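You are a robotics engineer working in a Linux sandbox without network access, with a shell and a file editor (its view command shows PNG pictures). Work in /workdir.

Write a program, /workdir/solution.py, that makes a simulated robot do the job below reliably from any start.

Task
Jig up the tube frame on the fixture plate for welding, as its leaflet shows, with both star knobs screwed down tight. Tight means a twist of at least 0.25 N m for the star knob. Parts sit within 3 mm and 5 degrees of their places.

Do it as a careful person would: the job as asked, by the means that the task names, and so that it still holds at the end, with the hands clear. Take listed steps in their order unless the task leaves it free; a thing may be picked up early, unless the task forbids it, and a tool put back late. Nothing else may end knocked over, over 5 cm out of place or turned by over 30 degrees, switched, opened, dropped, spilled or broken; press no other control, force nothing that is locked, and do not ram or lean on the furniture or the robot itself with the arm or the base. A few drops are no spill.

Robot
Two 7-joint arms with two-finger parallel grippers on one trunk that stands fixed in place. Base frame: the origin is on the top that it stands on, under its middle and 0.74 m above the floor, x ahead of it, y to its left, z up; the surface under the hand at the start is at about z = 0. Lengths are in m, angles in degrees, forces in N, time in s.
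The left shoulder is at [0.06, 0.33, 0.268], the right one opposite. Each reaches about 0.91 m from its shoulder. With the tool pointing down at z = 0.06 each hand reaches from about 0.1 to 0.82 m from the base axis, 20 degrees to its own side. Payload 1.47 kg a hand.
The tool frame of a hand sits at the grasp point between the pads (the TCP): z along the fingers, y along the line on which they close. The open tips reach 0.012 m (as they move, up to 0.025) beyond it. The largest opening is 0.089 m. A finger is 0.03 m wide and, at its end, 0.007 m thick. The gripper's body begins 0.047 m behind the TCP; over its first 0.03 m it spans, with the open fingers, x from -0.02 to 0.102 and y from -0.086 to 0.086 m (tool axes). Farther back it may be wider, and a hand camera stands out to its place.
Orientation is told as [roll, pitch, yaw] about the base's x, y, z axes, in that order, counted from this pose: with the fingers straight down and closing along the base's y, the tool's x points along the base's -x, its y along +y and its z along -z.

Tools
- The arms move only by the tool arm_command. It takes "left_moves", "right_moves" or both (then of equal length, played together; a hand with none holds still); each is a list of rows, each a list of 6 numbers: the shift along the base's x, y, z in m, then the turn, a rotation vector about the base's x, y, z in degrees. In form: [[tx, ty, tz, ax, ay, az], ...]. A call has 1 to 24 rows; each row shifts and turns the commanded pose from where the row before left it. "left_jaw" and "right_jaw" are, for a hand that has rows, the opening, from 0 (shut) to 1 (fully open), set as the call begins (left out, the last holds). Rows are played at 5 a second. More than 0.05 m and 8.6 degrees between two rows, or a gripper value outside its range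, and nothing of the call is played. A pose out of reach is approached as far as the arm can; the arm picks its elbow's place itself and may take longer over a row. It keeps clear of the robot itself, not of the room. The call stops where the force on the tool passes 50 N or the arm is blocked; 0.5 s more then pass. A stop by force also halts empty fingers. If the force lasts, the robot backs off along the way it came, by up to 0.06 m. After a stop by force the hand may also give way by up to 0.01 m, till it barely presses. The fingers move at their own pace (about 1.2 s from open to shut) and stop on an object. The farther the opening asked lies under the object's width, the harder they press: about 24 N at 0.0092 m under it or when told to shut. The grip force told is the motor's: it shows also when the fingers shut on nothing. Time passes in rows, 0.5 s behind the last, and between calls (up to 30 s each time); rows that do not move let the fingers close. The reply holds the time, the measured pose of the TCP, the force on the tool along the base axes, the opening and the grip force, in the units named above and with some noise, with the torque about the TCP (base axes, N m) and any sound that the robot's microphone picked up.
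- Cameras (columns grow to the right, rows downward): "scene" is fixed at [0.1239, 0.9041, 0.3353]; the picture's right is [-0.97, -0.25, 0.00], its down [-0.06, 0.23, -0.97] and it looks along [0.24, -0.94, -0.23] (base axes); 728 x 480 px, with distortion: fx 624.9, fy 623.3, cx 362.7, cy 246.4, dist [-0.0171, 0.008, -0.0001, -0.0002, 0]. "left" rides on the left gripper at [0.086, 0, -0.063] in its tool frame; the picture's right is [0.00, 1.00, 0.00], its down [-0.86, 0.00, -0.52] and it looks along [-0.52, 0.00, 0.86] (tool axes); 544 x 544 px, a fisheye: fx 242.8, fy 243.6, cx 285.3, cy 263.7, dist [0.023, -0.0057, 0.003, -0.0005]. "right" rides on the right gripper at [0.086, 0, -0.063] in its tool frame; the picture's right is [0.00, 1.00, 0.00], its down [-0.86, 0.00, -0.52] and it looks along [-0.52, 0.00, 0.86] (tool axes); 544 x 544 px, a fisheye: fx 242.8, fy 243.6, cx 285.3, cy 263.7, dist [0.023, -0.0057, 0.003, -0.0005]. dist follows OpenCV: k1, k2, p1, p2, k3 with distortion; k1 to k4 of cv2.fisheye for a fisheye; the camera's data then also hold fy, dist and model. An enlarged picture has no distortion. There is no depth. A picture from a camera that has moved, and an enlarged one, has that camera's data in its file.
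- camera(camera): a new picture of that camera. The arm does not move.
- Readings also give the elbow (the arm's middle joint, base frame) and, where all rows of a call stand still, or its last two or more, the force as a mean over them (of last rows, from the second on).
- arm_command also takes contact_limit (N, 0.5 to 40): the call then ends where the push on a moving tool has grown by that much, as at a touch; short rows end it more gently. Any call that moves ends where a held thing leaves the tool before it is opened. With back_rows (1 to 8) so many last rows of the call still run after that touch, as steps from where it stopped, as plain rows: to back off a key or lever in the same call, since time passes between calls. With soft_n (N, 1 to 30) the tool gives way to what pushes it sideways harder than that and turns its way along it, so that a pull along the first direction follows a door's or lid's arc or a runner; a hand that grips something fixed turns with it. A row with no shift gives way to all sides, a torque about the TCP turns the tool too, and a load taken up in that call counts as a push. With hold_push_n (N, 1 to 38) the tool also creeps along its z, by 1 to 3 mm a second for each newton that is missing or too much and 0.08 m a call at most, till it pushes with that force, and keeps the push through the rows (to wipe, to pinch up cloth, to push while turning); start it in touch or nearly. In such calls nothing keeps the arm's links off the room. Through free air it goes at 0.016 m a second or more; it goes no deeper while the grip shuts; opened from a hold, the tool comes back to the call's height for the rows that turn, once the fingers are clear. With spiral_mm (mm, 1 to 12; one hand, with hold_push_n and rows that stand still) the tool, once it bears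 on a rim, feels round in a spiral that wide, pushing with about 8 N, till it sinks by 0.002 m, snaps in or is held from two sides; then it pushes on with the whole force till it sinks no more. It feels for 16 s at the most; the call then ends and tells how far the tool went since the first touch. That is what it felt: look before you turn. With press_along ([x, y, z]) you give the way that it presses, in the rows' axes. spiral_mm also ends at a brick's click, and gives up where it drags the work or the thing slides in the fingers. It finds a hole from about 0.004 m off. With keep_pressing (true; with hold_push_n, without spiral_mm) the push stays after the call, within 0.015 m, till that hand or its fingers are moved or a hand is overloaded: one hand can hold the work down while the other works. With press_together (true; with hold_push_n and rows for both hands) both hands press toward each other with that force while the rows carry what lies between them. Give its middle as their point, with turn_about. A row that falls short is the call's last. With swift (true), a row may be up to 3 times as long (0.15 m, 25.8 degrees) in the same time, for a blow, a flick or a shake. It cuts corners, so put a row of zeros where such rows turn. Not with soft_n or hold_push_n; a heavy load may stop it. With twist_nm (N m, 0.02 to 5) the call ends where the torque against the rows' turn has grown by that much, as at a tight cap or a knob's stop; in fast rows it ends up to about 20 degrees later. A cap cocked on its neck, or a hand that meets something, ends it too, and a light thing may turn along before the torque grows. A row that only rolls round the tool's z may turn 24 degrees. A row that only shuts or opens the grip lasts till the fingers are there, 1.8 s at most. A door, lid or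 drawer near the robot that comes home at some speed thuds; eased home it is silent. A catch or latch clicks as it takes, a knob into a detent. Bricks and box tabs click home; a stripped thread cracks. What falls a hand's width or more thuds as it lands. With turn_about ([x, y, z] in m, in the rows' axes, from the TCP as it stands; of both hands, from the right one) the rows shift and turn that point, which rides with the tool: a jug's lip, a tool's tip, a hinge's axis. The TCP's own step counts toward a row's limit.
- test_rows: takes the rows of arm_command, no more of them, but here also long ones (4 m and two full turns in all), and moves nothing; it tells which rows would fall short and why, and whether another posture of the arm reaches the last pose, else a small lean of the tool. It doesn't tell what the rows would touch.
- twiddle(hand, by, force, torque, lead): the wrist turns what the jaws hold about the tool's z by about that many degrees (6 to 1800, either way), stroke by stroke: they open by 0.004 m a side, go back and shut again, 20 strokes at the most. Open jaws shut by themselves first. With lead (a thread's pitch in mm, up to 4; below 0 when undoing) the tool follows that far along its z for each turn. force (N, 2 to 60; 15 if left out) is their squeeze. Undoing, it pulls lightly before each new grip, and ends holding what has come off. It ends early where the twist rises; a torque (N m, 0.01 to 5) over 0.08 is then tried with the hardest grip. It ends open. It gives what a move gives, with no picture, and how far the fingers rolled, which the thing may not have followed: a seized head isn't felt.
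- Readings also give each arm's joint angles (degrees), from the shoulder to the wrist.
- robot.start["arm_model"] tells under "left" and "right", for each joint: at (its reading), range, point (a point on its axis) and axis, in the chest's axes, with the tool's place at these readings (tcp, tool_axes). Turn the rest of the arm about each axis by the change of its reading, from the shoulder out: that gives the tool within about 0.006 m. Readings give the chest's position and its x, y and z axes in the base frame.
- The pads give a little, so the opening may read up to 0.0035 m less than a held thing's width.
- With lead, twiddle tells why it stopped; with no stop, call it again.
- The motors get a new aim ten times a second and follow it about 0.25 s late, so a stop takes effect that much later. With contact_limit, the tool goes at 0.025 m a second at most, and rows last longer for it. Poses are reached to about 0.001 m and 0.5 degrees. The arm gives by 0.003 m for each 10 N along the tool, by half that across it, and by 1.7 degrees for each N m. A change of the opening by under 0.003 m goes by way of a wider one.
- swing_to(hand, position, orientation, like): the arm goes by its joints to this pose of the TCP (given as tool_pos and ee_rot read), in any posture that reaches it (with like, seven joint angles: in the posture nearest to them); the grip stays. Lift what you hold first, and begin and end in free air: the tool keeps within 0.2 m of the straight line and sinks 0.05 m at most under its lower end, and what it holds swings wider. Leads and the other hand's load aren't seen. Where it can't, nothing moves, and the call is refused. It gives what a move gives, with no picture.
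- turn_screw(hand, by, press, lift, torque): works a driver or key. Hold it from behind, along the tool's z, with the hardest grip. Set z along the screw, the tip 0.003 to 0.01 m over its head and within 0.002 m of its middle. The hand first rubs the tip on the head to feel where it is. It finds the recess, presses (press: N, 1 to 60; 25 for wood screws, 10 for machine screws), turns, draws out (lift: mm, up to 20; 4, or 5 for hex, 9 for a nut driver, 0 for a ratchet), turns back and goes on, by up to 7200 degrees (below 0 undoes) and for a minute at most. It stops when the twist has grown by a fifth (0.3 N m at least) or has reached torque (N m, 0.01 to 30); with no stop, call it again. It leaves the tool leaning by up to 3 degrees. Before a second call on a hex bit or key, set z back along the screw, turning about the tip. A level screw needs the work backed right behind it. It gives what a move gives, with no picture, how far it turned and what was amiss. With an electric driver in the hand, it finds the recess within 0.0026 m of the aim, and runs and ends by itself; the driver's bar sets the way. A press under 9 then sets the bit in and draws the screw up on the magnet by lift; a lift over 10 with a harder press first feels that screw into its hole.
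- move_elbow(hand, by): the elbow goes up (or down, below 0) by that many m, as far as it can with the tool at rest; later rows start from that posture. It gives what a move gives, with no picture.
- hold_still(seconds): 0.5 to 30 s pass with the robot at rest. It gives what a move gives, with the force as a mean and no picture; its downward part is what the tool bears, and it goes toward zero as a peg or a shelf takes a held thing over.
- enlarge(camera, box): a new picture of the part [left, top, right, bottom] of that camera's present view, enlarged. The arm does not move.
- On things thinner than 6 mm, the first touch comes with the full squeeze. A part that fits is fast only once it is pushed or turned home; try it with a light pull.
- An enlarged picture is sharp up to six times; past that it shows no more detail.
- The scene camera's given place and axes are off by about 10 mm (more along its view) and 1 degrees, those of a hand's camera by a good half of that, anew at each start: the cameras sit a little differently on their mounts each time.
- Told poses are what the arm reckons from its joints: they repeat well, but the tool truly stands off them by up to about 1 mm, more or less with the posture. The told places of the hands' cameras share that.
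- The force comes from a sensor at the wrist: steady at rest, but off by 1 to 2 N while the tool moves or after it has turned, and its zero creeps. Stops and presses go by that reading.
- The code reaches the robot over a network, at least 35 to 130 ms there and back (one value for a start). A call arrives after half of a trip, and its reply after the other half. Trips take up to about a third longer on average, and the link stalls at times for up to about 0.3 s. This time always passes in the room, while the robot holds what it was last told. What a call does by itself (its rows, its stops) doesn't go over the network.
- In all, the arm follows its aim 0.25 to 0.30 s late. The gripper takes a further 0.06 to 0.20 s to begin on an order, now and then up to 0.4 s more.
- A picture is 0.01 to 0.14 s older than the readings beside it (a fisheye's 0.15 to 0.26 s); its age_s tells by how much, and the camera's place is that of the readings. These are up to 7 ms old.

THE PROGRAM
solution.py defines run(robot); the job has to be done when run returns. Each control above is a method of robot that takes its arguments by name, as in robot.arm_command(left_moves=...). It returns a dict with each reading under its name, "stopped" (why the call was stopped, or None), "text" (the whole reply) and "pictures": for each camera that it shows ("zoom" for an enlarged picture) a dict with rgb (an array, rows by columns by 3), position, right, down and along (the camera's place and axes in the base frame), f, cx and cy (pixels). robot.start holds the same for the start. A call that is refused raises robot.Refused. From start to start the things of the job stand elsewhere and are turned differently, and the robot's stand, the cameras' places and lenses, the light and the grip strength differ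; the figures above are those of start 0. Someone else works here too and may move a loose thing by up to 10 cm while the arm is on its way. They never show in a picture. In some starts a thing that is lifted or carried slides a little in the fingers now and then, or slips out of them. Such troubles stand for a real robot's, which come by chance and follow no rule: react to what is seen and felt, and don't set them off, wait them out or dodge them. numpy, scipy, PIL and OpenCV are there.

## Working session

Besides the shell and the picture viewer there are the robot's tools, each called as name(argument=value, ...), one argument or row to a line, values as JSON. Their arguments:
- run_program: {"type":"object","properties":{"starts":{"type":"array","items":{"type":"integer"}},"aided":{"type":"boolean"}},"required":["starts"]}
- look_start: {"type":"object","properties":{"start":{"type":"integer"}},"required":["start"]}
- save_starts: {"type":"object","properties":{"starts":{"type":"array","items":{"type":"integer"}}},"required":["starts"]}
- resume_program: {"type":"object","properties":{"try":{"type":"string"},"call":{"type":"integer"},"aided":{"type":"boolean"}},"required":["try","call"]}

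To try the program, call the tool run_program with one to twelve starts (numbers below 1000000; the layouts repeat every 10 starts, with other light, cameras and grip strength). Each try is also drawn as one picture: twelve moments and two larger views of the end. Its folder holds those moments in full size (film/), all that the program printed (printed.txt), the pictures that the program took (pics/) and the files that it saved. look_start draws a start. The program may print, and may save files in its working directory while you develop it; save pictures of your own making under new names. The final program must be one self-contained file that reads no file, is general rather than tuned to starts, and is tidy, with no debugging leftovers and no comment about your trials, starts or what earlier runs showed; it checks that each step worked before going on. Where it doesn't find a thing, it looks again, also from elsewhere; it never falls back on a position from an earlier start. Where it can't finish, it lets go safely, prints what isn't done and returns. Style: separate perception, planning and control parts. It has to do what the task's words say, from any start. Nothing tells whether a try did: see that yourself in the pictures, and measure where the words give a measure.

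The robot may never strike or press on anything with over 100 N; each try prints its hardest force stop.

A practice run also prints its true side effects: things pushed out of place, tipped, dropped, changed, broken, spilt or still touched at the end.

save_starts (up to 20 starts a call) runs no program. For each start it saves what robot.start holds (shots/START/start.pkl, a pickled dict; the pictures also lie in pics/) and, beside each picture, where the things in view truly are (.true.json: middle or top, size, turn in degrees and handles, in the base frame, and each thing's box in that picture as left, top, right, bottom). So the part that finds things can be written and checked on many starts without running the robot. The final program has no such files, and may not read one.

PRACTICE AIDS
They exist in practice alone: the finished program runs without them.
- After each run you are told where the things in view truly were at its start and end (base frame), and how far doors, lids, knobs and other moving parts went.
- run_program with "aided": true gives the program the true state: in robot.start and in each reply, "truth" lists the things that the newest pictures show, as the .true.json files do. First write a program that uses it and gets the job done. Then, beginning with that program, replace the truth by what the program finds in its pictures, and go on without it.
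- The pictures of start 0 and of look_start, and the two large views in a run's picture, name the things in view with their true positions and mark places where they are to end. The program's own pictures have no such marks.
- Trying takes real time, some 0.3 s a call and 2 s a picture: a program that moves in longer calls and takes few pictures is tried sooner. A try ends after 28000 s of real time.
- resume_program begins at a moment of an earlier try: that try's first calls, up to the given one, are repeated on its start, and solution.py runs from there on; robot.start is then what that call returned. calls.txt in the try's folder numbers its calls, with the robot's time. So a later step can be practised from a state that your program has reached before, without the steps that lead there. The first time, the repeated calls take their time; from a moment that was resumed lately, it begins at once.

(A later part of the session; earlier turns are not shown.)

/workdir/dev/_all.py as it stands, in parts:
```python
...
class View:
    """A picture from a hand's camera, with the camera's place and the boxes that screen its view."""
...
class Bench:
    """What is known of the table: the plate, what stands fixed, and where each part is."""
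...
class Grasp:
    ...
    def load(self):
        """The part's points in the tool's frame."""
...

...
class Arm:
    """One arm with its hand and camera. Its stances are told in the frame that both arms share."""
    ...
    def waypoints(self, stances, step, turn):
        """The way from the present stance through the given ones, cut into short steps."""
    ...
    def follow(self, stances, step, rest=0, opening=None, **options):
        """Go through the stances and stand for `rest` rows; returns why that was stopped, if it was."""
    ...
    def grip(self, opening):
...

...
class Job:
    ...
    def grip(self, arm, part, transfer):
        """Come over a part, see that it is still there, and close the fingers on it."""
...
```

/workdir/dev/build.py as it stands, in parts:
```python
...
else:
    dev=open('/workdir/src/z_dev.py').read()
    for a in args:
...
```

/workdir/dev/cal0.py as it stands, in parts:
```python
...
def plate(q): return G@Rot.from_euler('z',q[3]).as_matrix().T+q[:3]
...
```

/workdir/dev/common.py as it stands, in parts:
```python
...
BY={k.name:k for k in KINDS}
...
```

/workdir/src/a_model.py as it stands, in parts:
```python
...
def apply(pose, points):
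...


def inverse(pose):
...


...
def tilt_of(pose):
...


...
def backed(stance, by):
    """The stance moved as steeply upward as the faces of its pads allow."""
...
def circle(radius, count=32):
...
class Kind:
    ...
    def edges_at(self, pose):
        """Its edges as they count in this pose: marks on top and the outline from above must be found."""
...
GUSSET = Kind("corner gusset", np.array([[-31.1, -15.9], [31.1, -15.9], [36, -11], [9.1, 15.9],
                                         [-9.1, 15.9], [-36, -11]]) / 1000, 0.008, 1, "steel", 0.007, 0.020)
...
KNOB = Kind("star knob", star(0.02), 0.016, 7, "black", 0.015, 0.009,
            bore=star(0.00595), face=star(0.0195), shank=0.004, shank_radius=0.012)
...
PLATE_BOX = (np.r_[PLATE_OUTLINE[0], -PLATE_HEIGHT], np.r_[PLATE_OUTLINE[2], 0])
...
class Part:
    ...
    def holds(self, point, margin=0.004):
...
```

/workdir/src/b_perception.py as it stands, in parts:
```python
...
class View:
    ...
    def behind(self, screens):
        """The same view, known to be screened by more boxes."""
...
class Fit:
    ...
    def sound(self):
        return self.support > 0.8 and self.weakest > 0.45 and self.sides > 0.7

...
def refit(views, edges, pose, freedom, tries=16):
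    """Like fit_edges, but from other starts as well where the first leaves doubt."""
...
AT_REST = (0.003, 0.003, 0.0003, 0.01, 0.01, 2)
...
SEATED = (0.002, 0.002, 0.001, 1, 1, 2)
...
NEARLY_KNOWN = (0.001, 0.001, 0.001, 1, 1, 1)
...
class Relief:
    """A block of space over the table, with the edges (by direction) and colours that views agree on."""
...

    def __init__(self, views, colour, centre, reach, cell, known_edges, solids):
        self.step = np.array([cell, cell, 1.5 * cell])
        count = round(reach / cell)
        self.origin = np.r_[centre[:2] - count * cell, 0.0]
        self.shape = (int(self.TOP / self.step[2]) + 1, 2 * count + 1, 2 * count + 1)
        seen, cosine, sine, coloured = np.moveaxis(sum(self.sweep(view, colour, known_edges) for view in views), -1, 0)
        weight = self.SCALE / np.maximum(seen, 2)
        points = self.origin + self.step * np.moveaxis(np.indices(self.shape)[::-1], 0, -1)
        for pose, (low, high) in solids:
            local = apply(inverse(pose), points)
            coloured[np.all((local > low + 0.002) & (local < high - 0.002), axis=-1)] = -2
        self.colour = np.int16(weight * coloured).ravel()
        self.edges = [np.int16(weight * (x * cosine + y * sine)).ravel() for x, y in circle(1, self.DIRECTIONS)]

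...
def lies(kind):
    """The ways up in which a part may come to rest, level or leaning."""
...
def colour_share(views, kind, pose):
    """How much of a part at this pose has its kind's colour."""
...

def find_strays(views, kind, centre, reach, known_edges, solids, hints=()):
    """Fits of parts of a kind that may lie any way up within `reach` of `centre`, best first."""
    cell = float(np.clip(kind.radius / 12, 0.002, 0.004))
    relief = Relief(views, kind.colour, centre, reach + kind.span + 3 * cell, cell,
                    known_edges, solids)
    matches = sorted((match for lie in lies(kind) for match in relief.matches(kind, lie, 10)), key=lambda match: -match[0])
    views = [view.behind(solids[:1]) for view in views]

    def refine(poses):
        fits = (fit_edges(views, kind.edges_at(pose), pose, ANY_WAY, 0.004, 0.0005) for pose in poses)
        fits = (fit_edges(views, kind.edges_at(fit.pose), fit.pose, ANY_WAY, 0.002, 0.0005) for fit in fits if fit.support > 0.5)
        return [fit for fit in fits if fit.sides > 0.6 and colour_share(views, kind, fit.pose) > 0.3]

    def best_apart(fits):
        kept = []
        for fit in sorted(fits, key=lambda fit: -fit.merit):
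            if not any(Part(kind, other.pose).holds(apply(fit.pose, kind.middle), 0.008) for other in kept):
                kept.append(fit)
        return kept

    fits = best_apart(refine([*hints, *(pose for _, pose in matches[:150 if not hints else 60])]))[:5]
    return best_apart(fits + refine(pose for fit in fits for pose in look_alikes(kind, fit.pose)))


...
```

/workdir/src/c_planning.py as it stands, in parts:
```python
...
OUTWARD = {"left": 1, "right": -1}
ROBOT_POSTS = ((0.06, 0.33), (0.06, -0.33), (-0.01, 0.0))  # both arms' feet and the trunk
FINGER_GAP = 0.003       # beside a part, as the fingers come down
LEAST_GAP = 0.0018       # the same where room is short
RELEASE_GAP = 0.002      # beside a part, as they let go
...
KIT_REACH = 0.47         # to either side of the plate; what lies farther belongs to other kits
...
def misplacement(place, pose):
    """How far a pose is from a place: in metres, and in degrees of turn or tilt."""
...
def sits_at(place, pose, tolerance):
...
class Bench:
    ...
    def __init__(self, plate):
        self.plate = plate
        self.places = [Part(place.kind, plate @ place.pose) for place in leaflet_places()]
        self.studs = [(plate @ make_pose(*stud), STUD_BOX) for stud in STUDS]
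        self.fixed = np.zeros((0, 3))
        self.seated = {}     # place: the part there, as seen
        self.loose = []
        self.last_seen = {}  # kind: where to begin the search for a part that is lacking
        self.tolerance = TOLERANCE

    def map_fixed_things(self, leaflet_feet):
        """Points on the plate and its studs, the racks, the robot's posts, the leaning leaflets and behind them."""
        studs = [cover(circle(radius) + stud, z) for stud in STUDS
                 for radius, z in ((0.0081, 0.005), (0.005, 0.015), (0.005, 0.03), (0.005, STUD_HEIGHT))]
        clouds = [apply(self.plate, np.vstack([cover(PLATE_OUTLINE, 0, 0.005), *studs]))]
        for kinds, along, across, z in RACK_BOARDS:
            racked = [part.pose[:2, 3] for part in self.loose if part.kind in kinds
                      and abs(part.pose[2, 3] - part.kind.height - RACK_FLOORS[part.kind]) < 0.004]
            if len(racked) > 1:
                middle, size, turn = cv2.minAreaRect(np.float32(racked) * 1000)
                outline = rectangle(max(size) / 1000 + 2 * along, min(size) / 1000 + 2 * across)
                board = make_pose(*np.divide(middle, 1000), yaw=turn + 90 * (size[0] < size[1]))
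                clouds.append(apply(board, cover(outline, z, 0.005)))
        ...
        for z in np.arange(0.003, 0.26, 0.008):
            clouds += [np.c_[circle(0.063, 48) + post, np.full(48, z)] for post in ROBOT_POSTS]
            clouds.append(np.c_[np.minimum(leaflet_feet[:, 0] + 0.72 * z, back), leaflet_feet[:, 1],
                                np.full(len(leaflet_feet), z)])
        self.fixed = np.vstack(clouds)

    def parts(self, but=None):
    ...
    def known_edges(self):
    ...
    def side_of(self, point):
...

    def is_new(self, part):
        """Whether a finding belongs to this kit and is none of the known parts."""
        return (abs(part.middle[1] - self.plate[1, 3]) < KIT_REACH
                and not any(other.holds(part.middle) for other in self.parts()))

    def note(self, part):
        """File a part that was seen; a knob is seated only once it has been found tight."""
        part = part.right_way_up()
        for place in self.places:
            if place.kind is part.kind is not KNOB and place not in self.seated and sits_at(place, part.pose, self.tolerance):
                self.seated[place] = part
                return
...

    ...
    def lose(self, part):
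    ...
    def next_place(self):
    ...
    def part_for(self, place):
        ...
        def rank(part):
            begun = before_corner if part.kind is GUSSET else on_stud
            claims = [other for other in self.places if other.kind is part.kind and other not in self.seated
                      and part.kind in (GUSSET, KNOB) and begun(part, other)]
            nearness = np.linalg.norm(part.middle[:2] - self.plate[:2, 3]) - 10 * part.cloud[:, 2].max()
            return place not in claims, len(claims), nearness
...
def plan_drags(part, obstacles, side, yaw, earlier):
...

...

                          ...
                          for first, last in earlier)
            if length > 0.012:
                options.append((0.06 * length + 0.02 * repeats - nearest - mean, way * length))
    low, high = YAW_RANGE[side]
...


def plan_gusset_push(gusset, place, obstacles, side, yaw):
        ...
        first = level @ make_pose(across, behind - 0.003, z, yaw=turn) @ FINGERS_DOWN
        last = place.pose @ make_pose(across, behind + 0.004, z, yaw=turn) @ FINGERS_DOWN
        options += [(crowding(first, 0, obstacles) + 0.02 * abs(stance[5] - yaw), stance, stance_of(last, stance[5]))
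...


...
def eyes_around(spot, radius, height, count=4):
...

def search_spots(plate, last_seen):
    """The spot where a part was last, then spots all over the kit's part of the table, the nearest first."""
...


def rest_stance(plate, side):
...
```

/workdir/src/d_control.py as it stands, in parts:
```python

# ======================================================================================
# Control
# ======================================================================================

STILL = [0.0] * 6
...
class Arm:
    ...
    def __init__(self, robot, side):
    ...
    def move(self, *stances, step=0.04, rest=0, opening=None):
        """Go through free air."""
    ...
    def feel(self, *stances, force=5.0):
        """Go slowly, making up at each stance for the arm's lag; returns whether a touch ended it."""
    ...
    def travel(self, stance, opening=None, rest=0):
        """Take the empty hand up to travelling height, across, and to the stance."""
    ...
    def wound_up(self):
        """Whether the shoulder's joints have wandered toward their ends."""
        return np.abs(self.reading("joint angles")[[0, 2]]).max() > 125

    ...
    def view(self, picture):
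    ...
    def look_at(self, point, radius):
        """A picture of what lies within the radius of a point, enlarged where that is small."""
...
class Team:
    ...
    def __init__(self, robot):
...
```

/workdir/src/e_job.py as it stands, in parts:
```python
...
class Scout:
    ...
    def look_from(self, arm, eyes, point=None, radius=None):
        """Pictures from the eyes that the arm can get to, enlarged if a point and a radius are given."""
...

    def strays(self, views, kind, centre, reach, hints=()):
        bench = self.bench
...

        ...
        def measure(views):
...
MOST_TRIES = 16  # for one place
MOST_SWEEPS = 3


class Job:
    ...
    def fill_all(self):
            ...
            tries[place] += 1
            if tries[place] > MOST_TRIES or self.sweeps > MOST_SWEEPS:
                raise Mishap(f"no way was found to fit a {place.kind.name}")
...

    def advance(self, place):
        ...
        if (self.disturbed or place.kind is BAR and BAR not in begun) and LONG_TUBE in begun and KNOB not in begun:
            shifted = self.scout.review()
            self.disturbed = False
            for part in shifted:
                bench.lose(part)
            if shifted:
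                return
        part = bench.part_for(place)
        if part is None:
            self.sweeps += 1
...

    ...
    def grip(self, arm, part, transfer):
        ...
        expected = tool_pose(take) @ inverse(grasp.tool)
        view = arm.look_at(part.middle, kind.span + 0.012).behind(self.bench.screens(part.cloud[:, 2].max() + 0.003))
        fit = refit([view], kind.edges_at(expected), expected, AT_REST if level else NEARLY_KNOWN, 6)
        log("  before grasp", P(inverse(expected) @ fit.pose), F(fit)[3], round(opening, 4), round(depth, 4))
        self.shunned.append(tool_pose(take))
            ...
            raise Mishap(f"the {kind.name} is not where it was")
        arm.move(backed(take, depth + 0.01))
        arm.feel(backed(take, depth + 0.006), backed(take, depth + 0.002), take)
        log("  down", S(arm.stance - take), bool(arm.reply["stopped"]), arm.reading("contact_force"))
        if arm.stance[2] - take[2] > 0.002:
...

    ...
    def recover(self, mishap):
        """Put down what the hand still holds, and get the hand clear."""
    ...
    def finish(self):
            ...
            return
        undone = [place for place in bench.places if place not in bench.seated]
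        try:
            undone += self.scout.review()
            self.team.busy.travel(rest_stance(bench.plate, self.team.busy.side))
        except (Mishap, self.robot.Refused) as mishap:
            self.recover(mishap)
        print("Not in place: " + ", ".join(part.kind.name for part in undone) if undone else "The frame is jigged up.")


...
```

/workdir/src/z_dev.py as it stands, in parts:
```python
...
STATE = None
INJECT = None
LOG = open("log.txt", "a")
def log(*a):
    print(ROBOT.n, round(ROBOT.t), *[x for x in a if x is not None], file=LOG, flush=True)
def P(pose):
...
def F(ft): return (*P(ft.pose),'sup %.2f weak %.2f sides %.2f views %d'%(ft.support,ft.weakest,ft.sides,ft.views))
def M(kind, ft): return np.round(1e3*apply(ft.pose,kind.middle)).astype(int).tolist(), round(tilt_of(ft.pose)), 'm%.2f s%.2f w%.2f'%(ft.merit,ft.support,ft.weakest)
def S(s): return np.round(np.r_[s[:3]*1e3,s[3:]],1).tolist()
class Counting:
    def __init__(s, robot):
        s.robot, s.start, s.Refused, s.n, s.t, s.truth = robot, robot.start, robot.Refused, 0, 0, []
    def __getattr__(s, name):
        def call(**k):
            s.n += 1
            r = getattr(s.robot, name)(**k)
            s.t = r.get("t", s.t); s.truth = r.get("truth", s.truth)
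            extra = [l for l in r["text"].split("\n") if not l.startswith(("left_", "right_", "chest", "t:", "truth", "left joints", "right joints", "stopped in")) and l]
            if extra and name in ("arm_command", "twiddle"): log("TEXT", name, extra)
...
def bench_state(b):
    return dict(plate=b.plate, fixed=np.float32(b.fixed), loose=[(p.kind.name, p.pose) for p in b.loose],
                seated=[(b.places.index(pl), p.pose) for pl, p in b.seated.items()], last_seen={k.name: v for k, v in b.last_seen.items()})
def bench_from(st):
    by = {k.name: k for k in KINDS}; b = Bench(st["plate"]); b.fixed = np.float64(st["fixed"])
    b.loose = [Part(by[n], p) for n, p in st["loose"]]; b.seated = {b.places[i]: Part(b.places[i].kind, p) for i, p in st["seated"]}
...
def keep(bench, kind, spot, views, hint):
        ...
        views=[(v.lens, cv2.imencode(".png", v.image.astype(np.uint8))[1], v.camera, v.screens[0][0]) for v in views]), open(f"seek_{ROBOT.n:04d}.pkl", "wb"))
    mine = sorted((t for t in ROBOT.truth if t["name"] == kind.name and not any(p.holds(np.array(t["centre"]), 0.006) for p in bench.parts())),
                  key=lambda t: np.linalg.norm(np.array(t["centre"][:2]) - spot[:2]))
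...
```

```bash
cd /workdir && python3 - <<'EOF'
import re
def sub(f,a,b,n=1):
    s=open(f).read(); assert s.count(a)==n,(f,a,s.count(a)); open(f,'w').write(s.replace(a,b))
B='src/b_perception.py'; C='src/c_planning.py'; D='src/d_control.py'; E='src/e_job.py'; Z='src/z_dev.py'
sub(B,"self.weakest > 0.45 and self.sides > 0.7","self.weakest > 0.45 and self.sides > 0.65")
sub(B,"def __init__(self, views, colour, centre, reach, cell, known_edges, solids):","def __init__(self, views, colour, centre, reach, cell, known_edges, is_taken):")
sub(B,'''        points = self.origin + self.step * np.moveaxis(np.indices(self.shape)[::-1], 0, -1)
        for pose, (low, high) in solids:
            local = apply(inverse(pose), points)
            coloured[np.all((local > low + 0.002) & (local < high - 0.002), axis=-1)] = -2
''','''        coloured[is_taken(self.origin + self.step * np.moveaxis(np.indices(self.shape)[::-1], 0, -1))] = -2
''')
sub(B,'''def find_strays(views, kind, centre, reach, known_edges, solids, hints=()):
    """Fits of parts of a kind that may lie any way up within `reach` of `centre`, best first."""
    cell = float(np.clip(kind.radius / 12, 0.002, 0.004))
    relief = Relief(views, kind.colour, centre, reach + kind.span + 3 * cell, cell,
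                    known_edges, solids)
    matches = sorted((match for lie in lies(kind) for match in relief.matches(kind, lie, 10)), key=lambda match: -match[0])
    views = [view.behind(solids[:1]) for view in views]
''','''def find_strays(views, kind, centre, reach, bench, hints):
    """Fits of parts of a kind that are new to the bench and may lie any way up near `centre`, best first."""
    cell = float(np.clip(kind.radius / 12, 0.002, 0.004))
    relief = Relief(views, kind.colour, centre, reach + kind.span + 3 * cell, cell, bench.known_edges(), bench.is_taken)
    matches = sorted((match for lie in lies(kind) for match in relief.matches(kind, lie, 10)), key=lambda match: -match[0])
    views = [view.behind([(bench.plate, PLATE_BOX)]) for view in views]
''')
sub(B,'''        return [fit for fit in fits if fit.sides > 0.6 and colour_share(views, kind, fit.pose) > 0.3]
''','''        return [fit for fit in fits if fit.sides > 0.6 and colour_share(views, kind, fit.pose) > 0.3
                and bench.is_new(Part(kind, fit.pose)) and bench.bears(Part(kind, fit.pose))]
''')
sub(B,"matches[:150 if not hints else 60]","matches[:150 if reach > 0.05 else 60]")

sub(C,'''        self.fixed = np.zeros((0, 3))
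''','''        self.fixed = np.zeros((0, 3))
        self.leaflet_feet = np.array([[1.0, 0.0]])
''')
sub(C,'''        self.fixed = np.vstack(clouds)
''','''        self.fixed, self.leaflet_feet = np.vstack(clouds), leaflet_feet
''')
sub(C,'''    def is_new(self, part):
        """Whether a finding belongs to this kit and is none of the known parts."""
        return (abs(part.middle[1] - self.plate[1, 3]) < KIT_REACH
                and not any(other.holds(part.middle) for other in self.parts()))
''','''    def is_taken(self, points):
        """Which points lie within a known thing, or beyond the kit's share of the table."""
        x, y, _ = np.moveaxis(points, -1, 0)
        taken = (np.abs(y - self.plate[1, 3]) > KIT_REACH) | (x > np.interp(y, *self.leaflet_feet.T[::-1]) + 0.006)
        for post in ROBOT_POSTS:
            taken |= np.hypot(x - post[0], y - post[1]) < POST_RADIUS
        for pose, (low, high) in [(self.plate, PLATE_BOX), *self.screens()]:
            local = apply(inverse(pose), points)
            taken |= np.all((local > low + 0.001) & (local < high - 0.001), axis=-1)
        return taken

    def is_new(self, part):
        """Whether a finding has room where it is, and is none of the known parts."""
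        return (self.is_taken(apply(part.pose, part.kind.core)).mean() < 0.3
                and not any(other.kind is part.kind and other.holds(part.middle) for other in self.parts()))

    def bears(self, part):
        """Whether a finding rests on the table or on a known thing."""
        cloud, obstacles = part.cloud, self.obstacles()
        near = obstacles[np.linalg.norm(obstacles - part.middle, axis=1) < part.kind.span + 0.01]
        return cloud[:, 2].min() > -0.005 and (cloud[:, 2].min() < 0.006 or cKDTree(near).query(cloud)[0].min() < 0.007)

    def open_places(self, kind):
        return [place for place in self.places if place.kind is kind and place not in self.seated]
''')
sub(C,'''ROBOT_POSTS = ((0.06, 0.33), (0.06, -0.33), (-0.01, 0.0))  # both arms' feet and the trunk
''','''ROBOT_POSTS = ((0.06, 0.33), (0.06, -0.33), (-0.01, 0.0))  # both arms' feet and the trunk
POST_RADIUS = 0.063
''')
sub(C,"circle(0.063, 48)","circle(POST_RADIUS, 48)")
sub(C,'''        for place in self.places:
            if place.kind is part.kind is not KNOB and place not in self.seated and sits_at(place, part.pose, self.tolerance):
''','''        for place in self.open_places(part.kind):
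            if part.kind is not KNOB and sits_at(place, part.pose, self.tolerance):
''')
sub(C,'''            claims = [other for other in self.places if other.kind is part.kind and other not in self.seated
                      and part.kind in (GUSSET, KNOB) and begun(part, other)]
''','''            claims = [other for other in self.open_places(part.kind) if part.kind in (GUSSET, KNOB) and begun(part, other)]
''')
sub(C,"behind + 0.004, z","behind + 0.0012, z")
sub(C,"if length > 0.012:\n                options.append((0.06 * length","if length > 0.022:\n                options.append((0.15 * length")
sub(C,'''def search_spots(''','''def close_eyes(point):
    return [np.r_[point[:2], 0.2], *eyes_around(point, 0.065, 0.2)]


def search_spots(''')
sub(D,"max() > 125","max() > 135")

s=open(E).read()
a=s.index("    def strays(self"); b=s.index("\n\n# ======================================================================================\n# The job: handling")
s=s[:a]+'''    def measure(self, views, expected, freedom=AT_REST):
        """The fit of a part that should lie about as expected."""
        if not views:
            return Fit(expected.pose)
        screens = self.bench.screens(expected.cloud[:, 2].max() + 0.003)
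        return refit([view.behind(screens) for view in views], expected.kind.edges_at(expected.pose), expected.pose, freedom, 6)

    def strays(self, views, kind, centre, reach, hints):
        fits = find_strays(views, kind, centre, reach, self.bench, hints) if len(views) > 1 else []
        log("  strays", kind.name, len(views), [M(kind, fit) for fit in fits[:3]])
        return fits

    def search(self, kind, last_seen):
        """Look for a lacking part, where it was last and then all over the table, until one is made out from near."""
        doubtful, places = [], self.bench.open_places(kind)
        for spot in search_spots(self.bench.plate, last_seen):
            arm = self.arm(self.bench.side_of(spot))
            views = self.look_from(arm, eyes_around(spot, 0.08, 0.24))
            log("SEARCH", kind.name, np.round(spot, 3), keep(self.bench, kind, spot, views, None))
            for rough in self.strays(views, kind, spot, 0.16, [place.pose for place in places])[:3]:
                middle = apply(rough.pose, kind.middle)
                if rough.support < 0.65 or any(Part(kind, fit.pose).holds(middle) for fit in doubtful):
                    continue
                close = self.look_from(arm, close_eyes(middle), middle, kind.span + 0.025)
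                log("  close", keep(self.bench, kind, middle, close, rough.pose))
                fits = self.strays(close, kind, middle, 0.02, [rough.pose])[:1]
                upright = [self.measure(close, place) for place in places if place.holds(middle, 0.008)]
                for fit in [fit for fit in upright if fit.sound and fit.support > 0.9] + fits:
                    if fit.merit > 0.92:
                        return self.bench.note(Part(kind, fit.pose))
                    doubtful.append(fit)
        best = max(doubtful, key=lambda fit: fit.merit, default=None)
        if best and best.merit > 0.8:
            self.bench.note(Part(kind, best.pose))

    def inspect(self, arm, expected):
        """Note where a part is that should lie as expected, after looking from other sides too if in doubt."""
        kind, middle, found = expected.kind, expected.middle, []
        radius = kind.span + 0.012
        others = (self.look_from(arm, [eye], middle, radius) for eye in close_eyes(middle)[:3])
        for views in itertools.chain([[arm.look_at(middle, radius)]], others):
            fit = self.measure(views, expected)
            log("  inspect", P(inverse(expected.pose) @ fit.pose), F(fit)[3])
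            found += [fit.pose] * bool(fit.sound)
            if len(found) > 1 or found and sits_at(expected, found[0], 0.0015):
                break
        if found:
            self.bench.note(Part(kind, min(found, key=lambda pose: misplacement(expected, pose))))

    def review(self):
        """Check from all round that the seated parts are still in their places, and look closer at those in doubt."""
        bench, arm = self.bench, self.arm(self.team.busy.side)
        views = self.look_from(arm, eyes_around(bench.plate[:3, 3], 0.11, 0.24))
        for place, part in list(bench.seated.items()):
            fit = self.measure(views * (part.kind is not KNOB), part, SEATED)
            log("  review", part.kind.name, P(inverse(place.pose) @ fit.pose), F(fit)[3])
            if not sits_at(place, fit.pose, 0.0025) if fit.sound else fit.sides > 0.7 and fit.support < 0.55:
                bench.lose(part)
                self.inspect(arm, place)
'''+s[b:]
open(E,'w').write(s)
sub(E,'''MOST_SWEEPS = 3
''','''MOST_SWEEPS = 3
MOST_SECONDS = 7200
''')
sub(E,"self.sweeps > MOST_SWEEPS:","self.sweeps > MOST_SWEEPS or self.team.busy.reply[\"t\"] > MOST_SECONDS:")
sub(E,'''            shifted = self.scout.review()
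            self.disturbed = False
            for part in shifted:
                bench.lose(part)
            if shifted:
                return
''','''            self.scout.review()
            self.disturbed = False
            if place is not bench.next_place():
                return
''')
sub(E,'''        view = arm.look_at(part.middle, kind.span + 0.012).behind(self.bench.screens(part.cloud[:, 2].max() + 0.003))
        fit = refit([view], kind.edges_at(expected), expected, AT_REST if level else NEARLY_KNOWN, 6)
''','''        view = arm.look_at(part.middle, kind.span + 0.012)
        fit = self.scout.measure([view], Part(kind, expected), AT_REST if level else NEARLY_KNOWN)
''')
sub(E,'''        arm.move(backed(take, depth + 0.01))
        arm.feel(backed(take, depth + 0.006), backed(take, depth + 0.002), take)
''','''        arm.feel(*(backed(take, depth + height) for height in (0.01, 0.006, 0.002)), take)
''')
sub(E,'''        undone = [place for place in bench.places if place not in bench.seated]
        try:
            undone += self.scout.review()
            self.team.busy.travel(rest_stance(bench.plate, self.team.busy.side))
        except (Mishap, self.robot.Refused) as mishap:
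            self.recover(mishap)
        print("Not in place: " + ", ".join(part.kind.name for part in undone) if undone else "The frame is jigged up.")
''','''        try:
            self.scout.review()
            self.team.busy.travel(rest_stance(bench.plate, self.team.busy.side))
        except (Mishap, self.robot.Refused) as mishap:
            self.recover(mishap)
        undone = [place.kind.name for place in bench.places if place not in bench.seated]
        print("Not in place: " + ", ".join(undone) if undone else "The frame is jigged up.")
''')
sub(Z,"return dict(plate=b.plate,","return dict(feet=b.leaflet_feet, plate=b.plate,")
sub(Z,'b.fixed = np.float64(st["fixed"])','b.fixed = np.float64(st["fixed"]); b.leaflet_feet = st.get("feet", b.leaflet_feet)')
sub(Z,'''            s.n += 1
''','''            s.n += 1
            if s.n > s.cap or time.time() > s.end: raise SystemExit("CAP")
''')
sub(Z,'''robot.Refused, 0, 0, []
''','''robot.Refused, 0, 0, []
        s.cap, s.end = CAP, time.time() + MINUTES * 60
''')
sub(Z,"INJECT = None\n","INJECT = None\nCAP, MINUTES = 1500, 55\n")
sub(Z,'''"stopped in")) and l]''','''"stopped in", "stops so far")) and l]''')
sub(Z,'''if t["name"] == kind.name and not any(p.holds(np.array(t["centre"]), 0.006) for p in bench.parts())),''','''if t["name"] == kind.name and not any(p.kind is kind and p.holds(np.array(t["centre"]), 0.006) for p in bench.parts())),''')
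EOF
python3 dev/build.py; cat dev/common.py; cat dev/dset.py | head -60; ls runs/018_start21/seek* | wc -l
```

```text
import sys, json, pickle, glob, time, os
src=''.join(open(f).read() for f in sorted(glob.glob('/workdir/src/[a-y]_*.py')))
exec(compile(src,'/workdir/dev/_all.py','exec'))
open('/workdir/dev/_all.py','w').write(src)
def loadpic(f):
    d=json.load(open(f[:-4]+'.json')); d={k:(np.array(v) if isinstance(v,list) else v) for k,v in d.items()}
    d['rgb']=cv2.imread(f)[:,:,::-1].copy(); return d
def mount_of(s,h):
    d=pickle.load(open(f'/workdir/shots/{s%10}/start.pkl','rb'))
    return inverse(tool_pose(np.r_[d[h+'_tool_pos'],d[h+'_ee_rot']]))@camera_pose(d['pictures'][h])
def mkview(p,mount,err=np.eye(4),opening=0.0887):
    c=camera_pose(p); return View(p,c@err,c@inverse(mount),opening)
def draw(view,items,scale=2):
    im=cv2.resize(view.image[:,:,::-1].clip(0,255).astype(np.uint8),None,fx=scale,fy=scale,interpolation=cv2.INTER_CUBIC)
    for edges,pose,col in items:
        pts,_,_,_=measure_edges(view,edges,pose,2)
        if len(pts):
            for u in view.project(apply(pose,pts["point"])):
                cv2.circle(im,tuple(np.rint(((u+0.5)*scale-0.5)*8).astype(int).tolist()),8,col,-1,cv2.LINE_AA,3)
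    return im
def P(pose):
    return np.round(pose[:3,3]*1e3,2).tolist(), round(float(yaw_of(pose)),2), round(float(tilt_of(pose)),2)
def F(ft): return (*P(ft.pose),'sup %.2f weak %.2f sides %.2f views %d'%(ft.support,ft.weakest,ft.sides,ft.views))
def runviews(run):
    st=pickle.load(open(sorted(glob.glob(f'/workdir/runs/{run}/state_*.pkl'))[0],'rb'))
    def V(name,side=None,op=0.0887):
        side=side or name.split('_')[1]; frame,yaw,mount,err,lens=st['arms'][side]
        p=loadpic(f'/workdir/runs/{run}/pics/{name}.png'); c=inverse(frame)@camera_pose(p); return View(p,c@err,c@inverse(mount),op)
    return st,V
def grid(ims,n,f='/workdir/dev/a.png',sz=None):
    if sz: ims=[cv2.resize(i,(sz,sz),interpolation=cv2.INTER_AREA) for i in ims]
    while len(ims)%n: ims.append(ims[0]*0)
    cv2.imwrite(f,np.vstack([np.hstack(ims[i:i+n]) for i in range(0,len(ims),n)]))
BY={k.name:k for k in KINDS}
def load_drop(f):
    d=pickle.load(open(f,'rb')); vs=[]
    for lens,png,cam,tool in d['views']:
        vs.append(View(dict(lens,rgb=cv2.imdecode(png,1)),cam,tool,0.0887))
    d['views']=vs; d['kind']=BY[d['kind']]
    for k in ('loose','placed'): d[k]=[Part(BY[n],p) for n,p in d[k]]
    return d
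def bgr(v): return v.image[:,:,::-1].clip(0,255).astype(np.uint8).copy()
FS=sorted(glob.glob('/workdir/runs/015_start*/drop_*.pkl'))
def truth_of(d):
    kind=d['kind']; known=[p.pose for p in d['loose']+d['placed'] if p.kind is kind]
    mine=[t for t in d['truth'] if t['name']==kind.name]
    H=kind.length/2
    new=[t for t in mine if not any(np.linalg.norm(np.array(t['centre'])-p[:3,3]+[0,0,H])<0.012 for p in known)]
    new.sort(key=lambda t:np.linalg.norm(np.array(t['centre'][:2])-d['spot'][:2]))
    return new
def crop(view,pt,r,sz=240,im=None,scale=1):
    u=(view.project(np.array(pt))+0.5)*scale; h=r*view.pixels_per_metre(np.array(pt))*scale
    im=bgr(view) if im is None else im
    M=np.array([[2*h/sz,0,u[0]-h],[0,2*h/sz,u[1]-h]])
    return cv2.warpAffine(im,M,(sz,sz),flags=cv2.WARP_INVERSE_MAP|cv2.INTER_CUBIC)
def known_of(d):
    return [(PLATE_EDGES,d['plate'])]+[(p.kind.edges_at(p.pose),p.pose) for p in d['loose']+d['placed']]
def solids_of(d):
    return [(d['plate'],(np.array([-.125,-.15,-.04]),np.array([.125,.15,0])))]+[p.screen for p in d['loose']+d['placed']]
145
```

```bash
cd /workdir && cat > dev/seek.py <<'EOF'
exec(open('/workdir/dev/common.py').read())
def M(kind, ft): return np.round(1e3*apply(ft.pose,kind.middle)).astype(int).tolist(), round(tilt_of(ft.pose)), 'm%.2f s%.2f w%.2f'%(ft.merit,ft.support,ft.weakest)
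def bench_from(st):
    b = Bench(st["plate"]); b.fixed = np.float64(st["fixed"])
    if "feet" in st: b.leaflet_feet = st["feet"]
    else:
        f=b.fixed[(abs(b.fixed[:,2]-0.003)<1e-5)&(b.fixed[:,0]>0.3)]; b.leaflet_feet=f[:,:2]-[0.002,0]
    b.loose = [Part(BY[n], p) for n, p in st["loose"]]; b.seated = {b.places[i]: Part(b.places[i].kind, p) for i, p in st["seated"]}
    return b
def load_seek(f):
    d=pickle.load(open(f,'rb'))
    d['views']=[View(dict(lens,rgb=cv2.imdecode(png,1)),cam,tool,0.0887) for lens,png,cam,tool in d['views']]
    d['kind']=BY[d['kind']]; d['bench']=bench_from(d['bench']); return d
def true_of(d):
    kind,b=d['kind'],d['bench']
    m=sorted((t for t in d['truth'] if t["name"] == kind.name and not any(p.kind is kind and p.holds(np.array(t["centre"]), 0.006) for p in b.parts())),key=lambda t: np.linalg.norm(np.array(t["centre"][:2]) - d['spot'][:2]))
    return [(np.round(1e3*np.array(t["centre"])).astype(int).tolist(), t["tilt"]) for t in m[:2]]
if __name__=='__main__':
  for f in sys.argv[1:]:
    d=load_seek(f); t=time.time(); kind,b=d['kind'],d['bench']
    if len(d['views'])<2: continue
    close=d['hint'] is not None
    fits=find_strays(d['views'],kind,d['spot'],0.02 if close else 0.16,b,[d['hint']] if close else [p.pose for p in b.open_places(kind)])
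    print(f[-8:-4],kind.name[-6:],'close' if close else np.round(d['spot'][:2],2),true_of(d),[M(kind,x) for x in fits[:3]],round(time.time()-t),flush=True)
EOF
R=runs/018_start21; (OMP_NUM_THREADS=1 python3 dev/seek.py $R/seek_{0312,0369,0397,0484,0587,0648,0684,0998}.pkl > dev/o1.txt 2>&1 &) ; OMP_NUM_THREADS=1 python3 dev/seek.py $R/seek_{1024,1039,1271,1646,1676,1691}.pkl; sleep 20; cat dev/o1.txt; python3 - <<'EOF'
exec(open('/workdir/dev/seek.py').read().split("if __name__")[0])
d=load_seek('/workdir/runs/018_start21/seek_0312.pkl'); print(np.round(1e3*d['bench'].leaflet_feet[::8]).astype(int).tolist())
EOF
```

```text
1024 g tube [0.25 0.01] [([249, 15, 44], 0)] [([248, 16, 44], 90, 'm1.22 s0.96 w0.88'), ([210, 35, 65], 92, 'm0.69 s0.60 w0.30'), ([210, -30, 55], 92, 'm0.67 s0.60 w0.25')] 19
1039 g tube close [([249, 15, 44], 0)] [([248, 16, 44], 91, 'm1.21 s0.95 w0.87')] 9
1271 gusset [0.29 0.08] [([277, 91, 38], 0)] [([275, 92, 42], 15, 'm1.06 s0.86 w0.67'), ([211, 46, 60], 93, 'm0.71 s0.64 w0.25'), ([115, 249, 36], 90, 'm0.69 s0.61 w0.25')] 19
1646 washer [0.33 0.07] [([327, 66, 68], 0)] [([326, 66, 68], 178, 'm1.18 s0.92 w0.84'), ([274, 93, 51], 17, 'm0.66 s0.55 w0.36'), ([268, 21, 51], 91, 'm0.63 s0.58 w0.17')] 11
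1676 washer close [([327, 66, 68], 0)] [([220, 169, 10], 79, 'm0.68 s0.61 w0.25')] 4
1691 washer [0.22 0.17] [([327, 66, 68], 0)] [([326, 66, 68], 7, 'm1.17 s0.93 w0.79'), ([123, 312, 32], 106, 'm0.86 s0.71 w0.50'), ([275, 81, 46], 49, 'm0.82 s0.66 w0.53')] 14
0312 gusset [ 0.36 -0.05] [([377, -61, 38], 0)] [([375, -60, 38], 2, 'm1.00 s0.85 w0.50'), ([536, 121, 18], 64, 'm0.91 s0.73 w0.58'), ([534, -88, 21], 67, 'm0.81 s0.69 w0.38')] 19
0369 gusset [ 0.43 -0.09] [([377, -61, 38], 0)] [([540, -79, 17], 74, 'm0.92 s0.76 w0.55'), ([376, -60, 48], 35, 'm0.85 s0.70 w0.52'), ([540, -146, 16], 70, 'm0.85 s0.74 w0.39')] 21
0397 gusset [ 0.59 -0.14] [([377, -61, 38], 0)] [([438, -18, 45], 61, 'm0.87 s0.74 w0.42'), ([416, -121, 45], 57, 'm0.80 s0.70 w0.34'), ([453, 12, 56], 61, 'm0.76 s0.68 w0.50')] 21
0484 gusset [ 0.43 -0.3 ] [([377, -61, 38], 0)] [([421, -144, 55], 65, 'm0.88 s0.81 w0.50'), ([388, -147, 64], 118, 'm0.73 s0.67 w0.42'), ([328, -239, 11], 37, 'm0.69 s0.60 w0.32')] 27
[[491, -584], [486, -544], [531, -504], [719, -464], [719, -424], [719, -384], [719, -344], [719, -304], [719, -264], [719, -224], [541, -184], [541, -144], [541, -104], [541, -64], [541, -24], [541, 16], [541, 56], [541, 96], [541, 136], [541, 176], [536, 216], [719, 256], [719, 296], [719, 336], [719, 376], [719, 416], [719, 456], [491, 496], [491, 536], [496, 576], [496, 616]]
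```

```bash
cd /workdir && cat > dev/inject.py <<'EOF'
def INJECT(robot):
    rng = np.random.default_rng(int(abs(float(np.sum(robot.start["pictures"]["left"]["rgb"][::7, ::7])))) % 100003)
    chosen, count, plain = set(rng.choice(PICK, NDROPS, replace=False).tolist()), [-1], Arm.move
    plain_advance, now = Job.advance, [None]
    def advance(self, place):
        now[0] = self.bench.places.index(place); return plain_advance(self, place)
    Job.advance = advance
    log("INJECT", sorted(chosen))
    def move(self, *stances, step=0.04, rest=0, opening=None):
        if self.load and step == 0.03 and rest == 3 and now[0] in chosen:
            chosen.discard(now[0])
            way = self.waypoints(stances, 0.03, 8.0)
            cost = np.r_[0, np.cumsum([np.linalg.norm((b - a)[:3]) + 0.004 for a, b in zip(way, way[1:])])]
            k = int(np.clip(np.searchsorted(cost, rng.uniform(0.1, 0.9) * cost[-1]), 1, len(way) - 2))
            self.follow(way[1:k + 1], 0.031)
            log("DROP", self.load.kind.name, S(self.stance))
            load, self.load = self.load, None
            self.follow(way[k + 1:k + 3], 0.031, opening=load.width + 0.008)
            self.load = load; self.grip(0)
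        return plain(self, *stances, step=step, rest=rest, opening=opening)
    Arm.move = move
PICK, NDROPS = list(range(18)), 3
CAP, MINUTES = 1500, 70
EOF
python3 dev/build.py dev/inject.py
```

```text
(no output)
```

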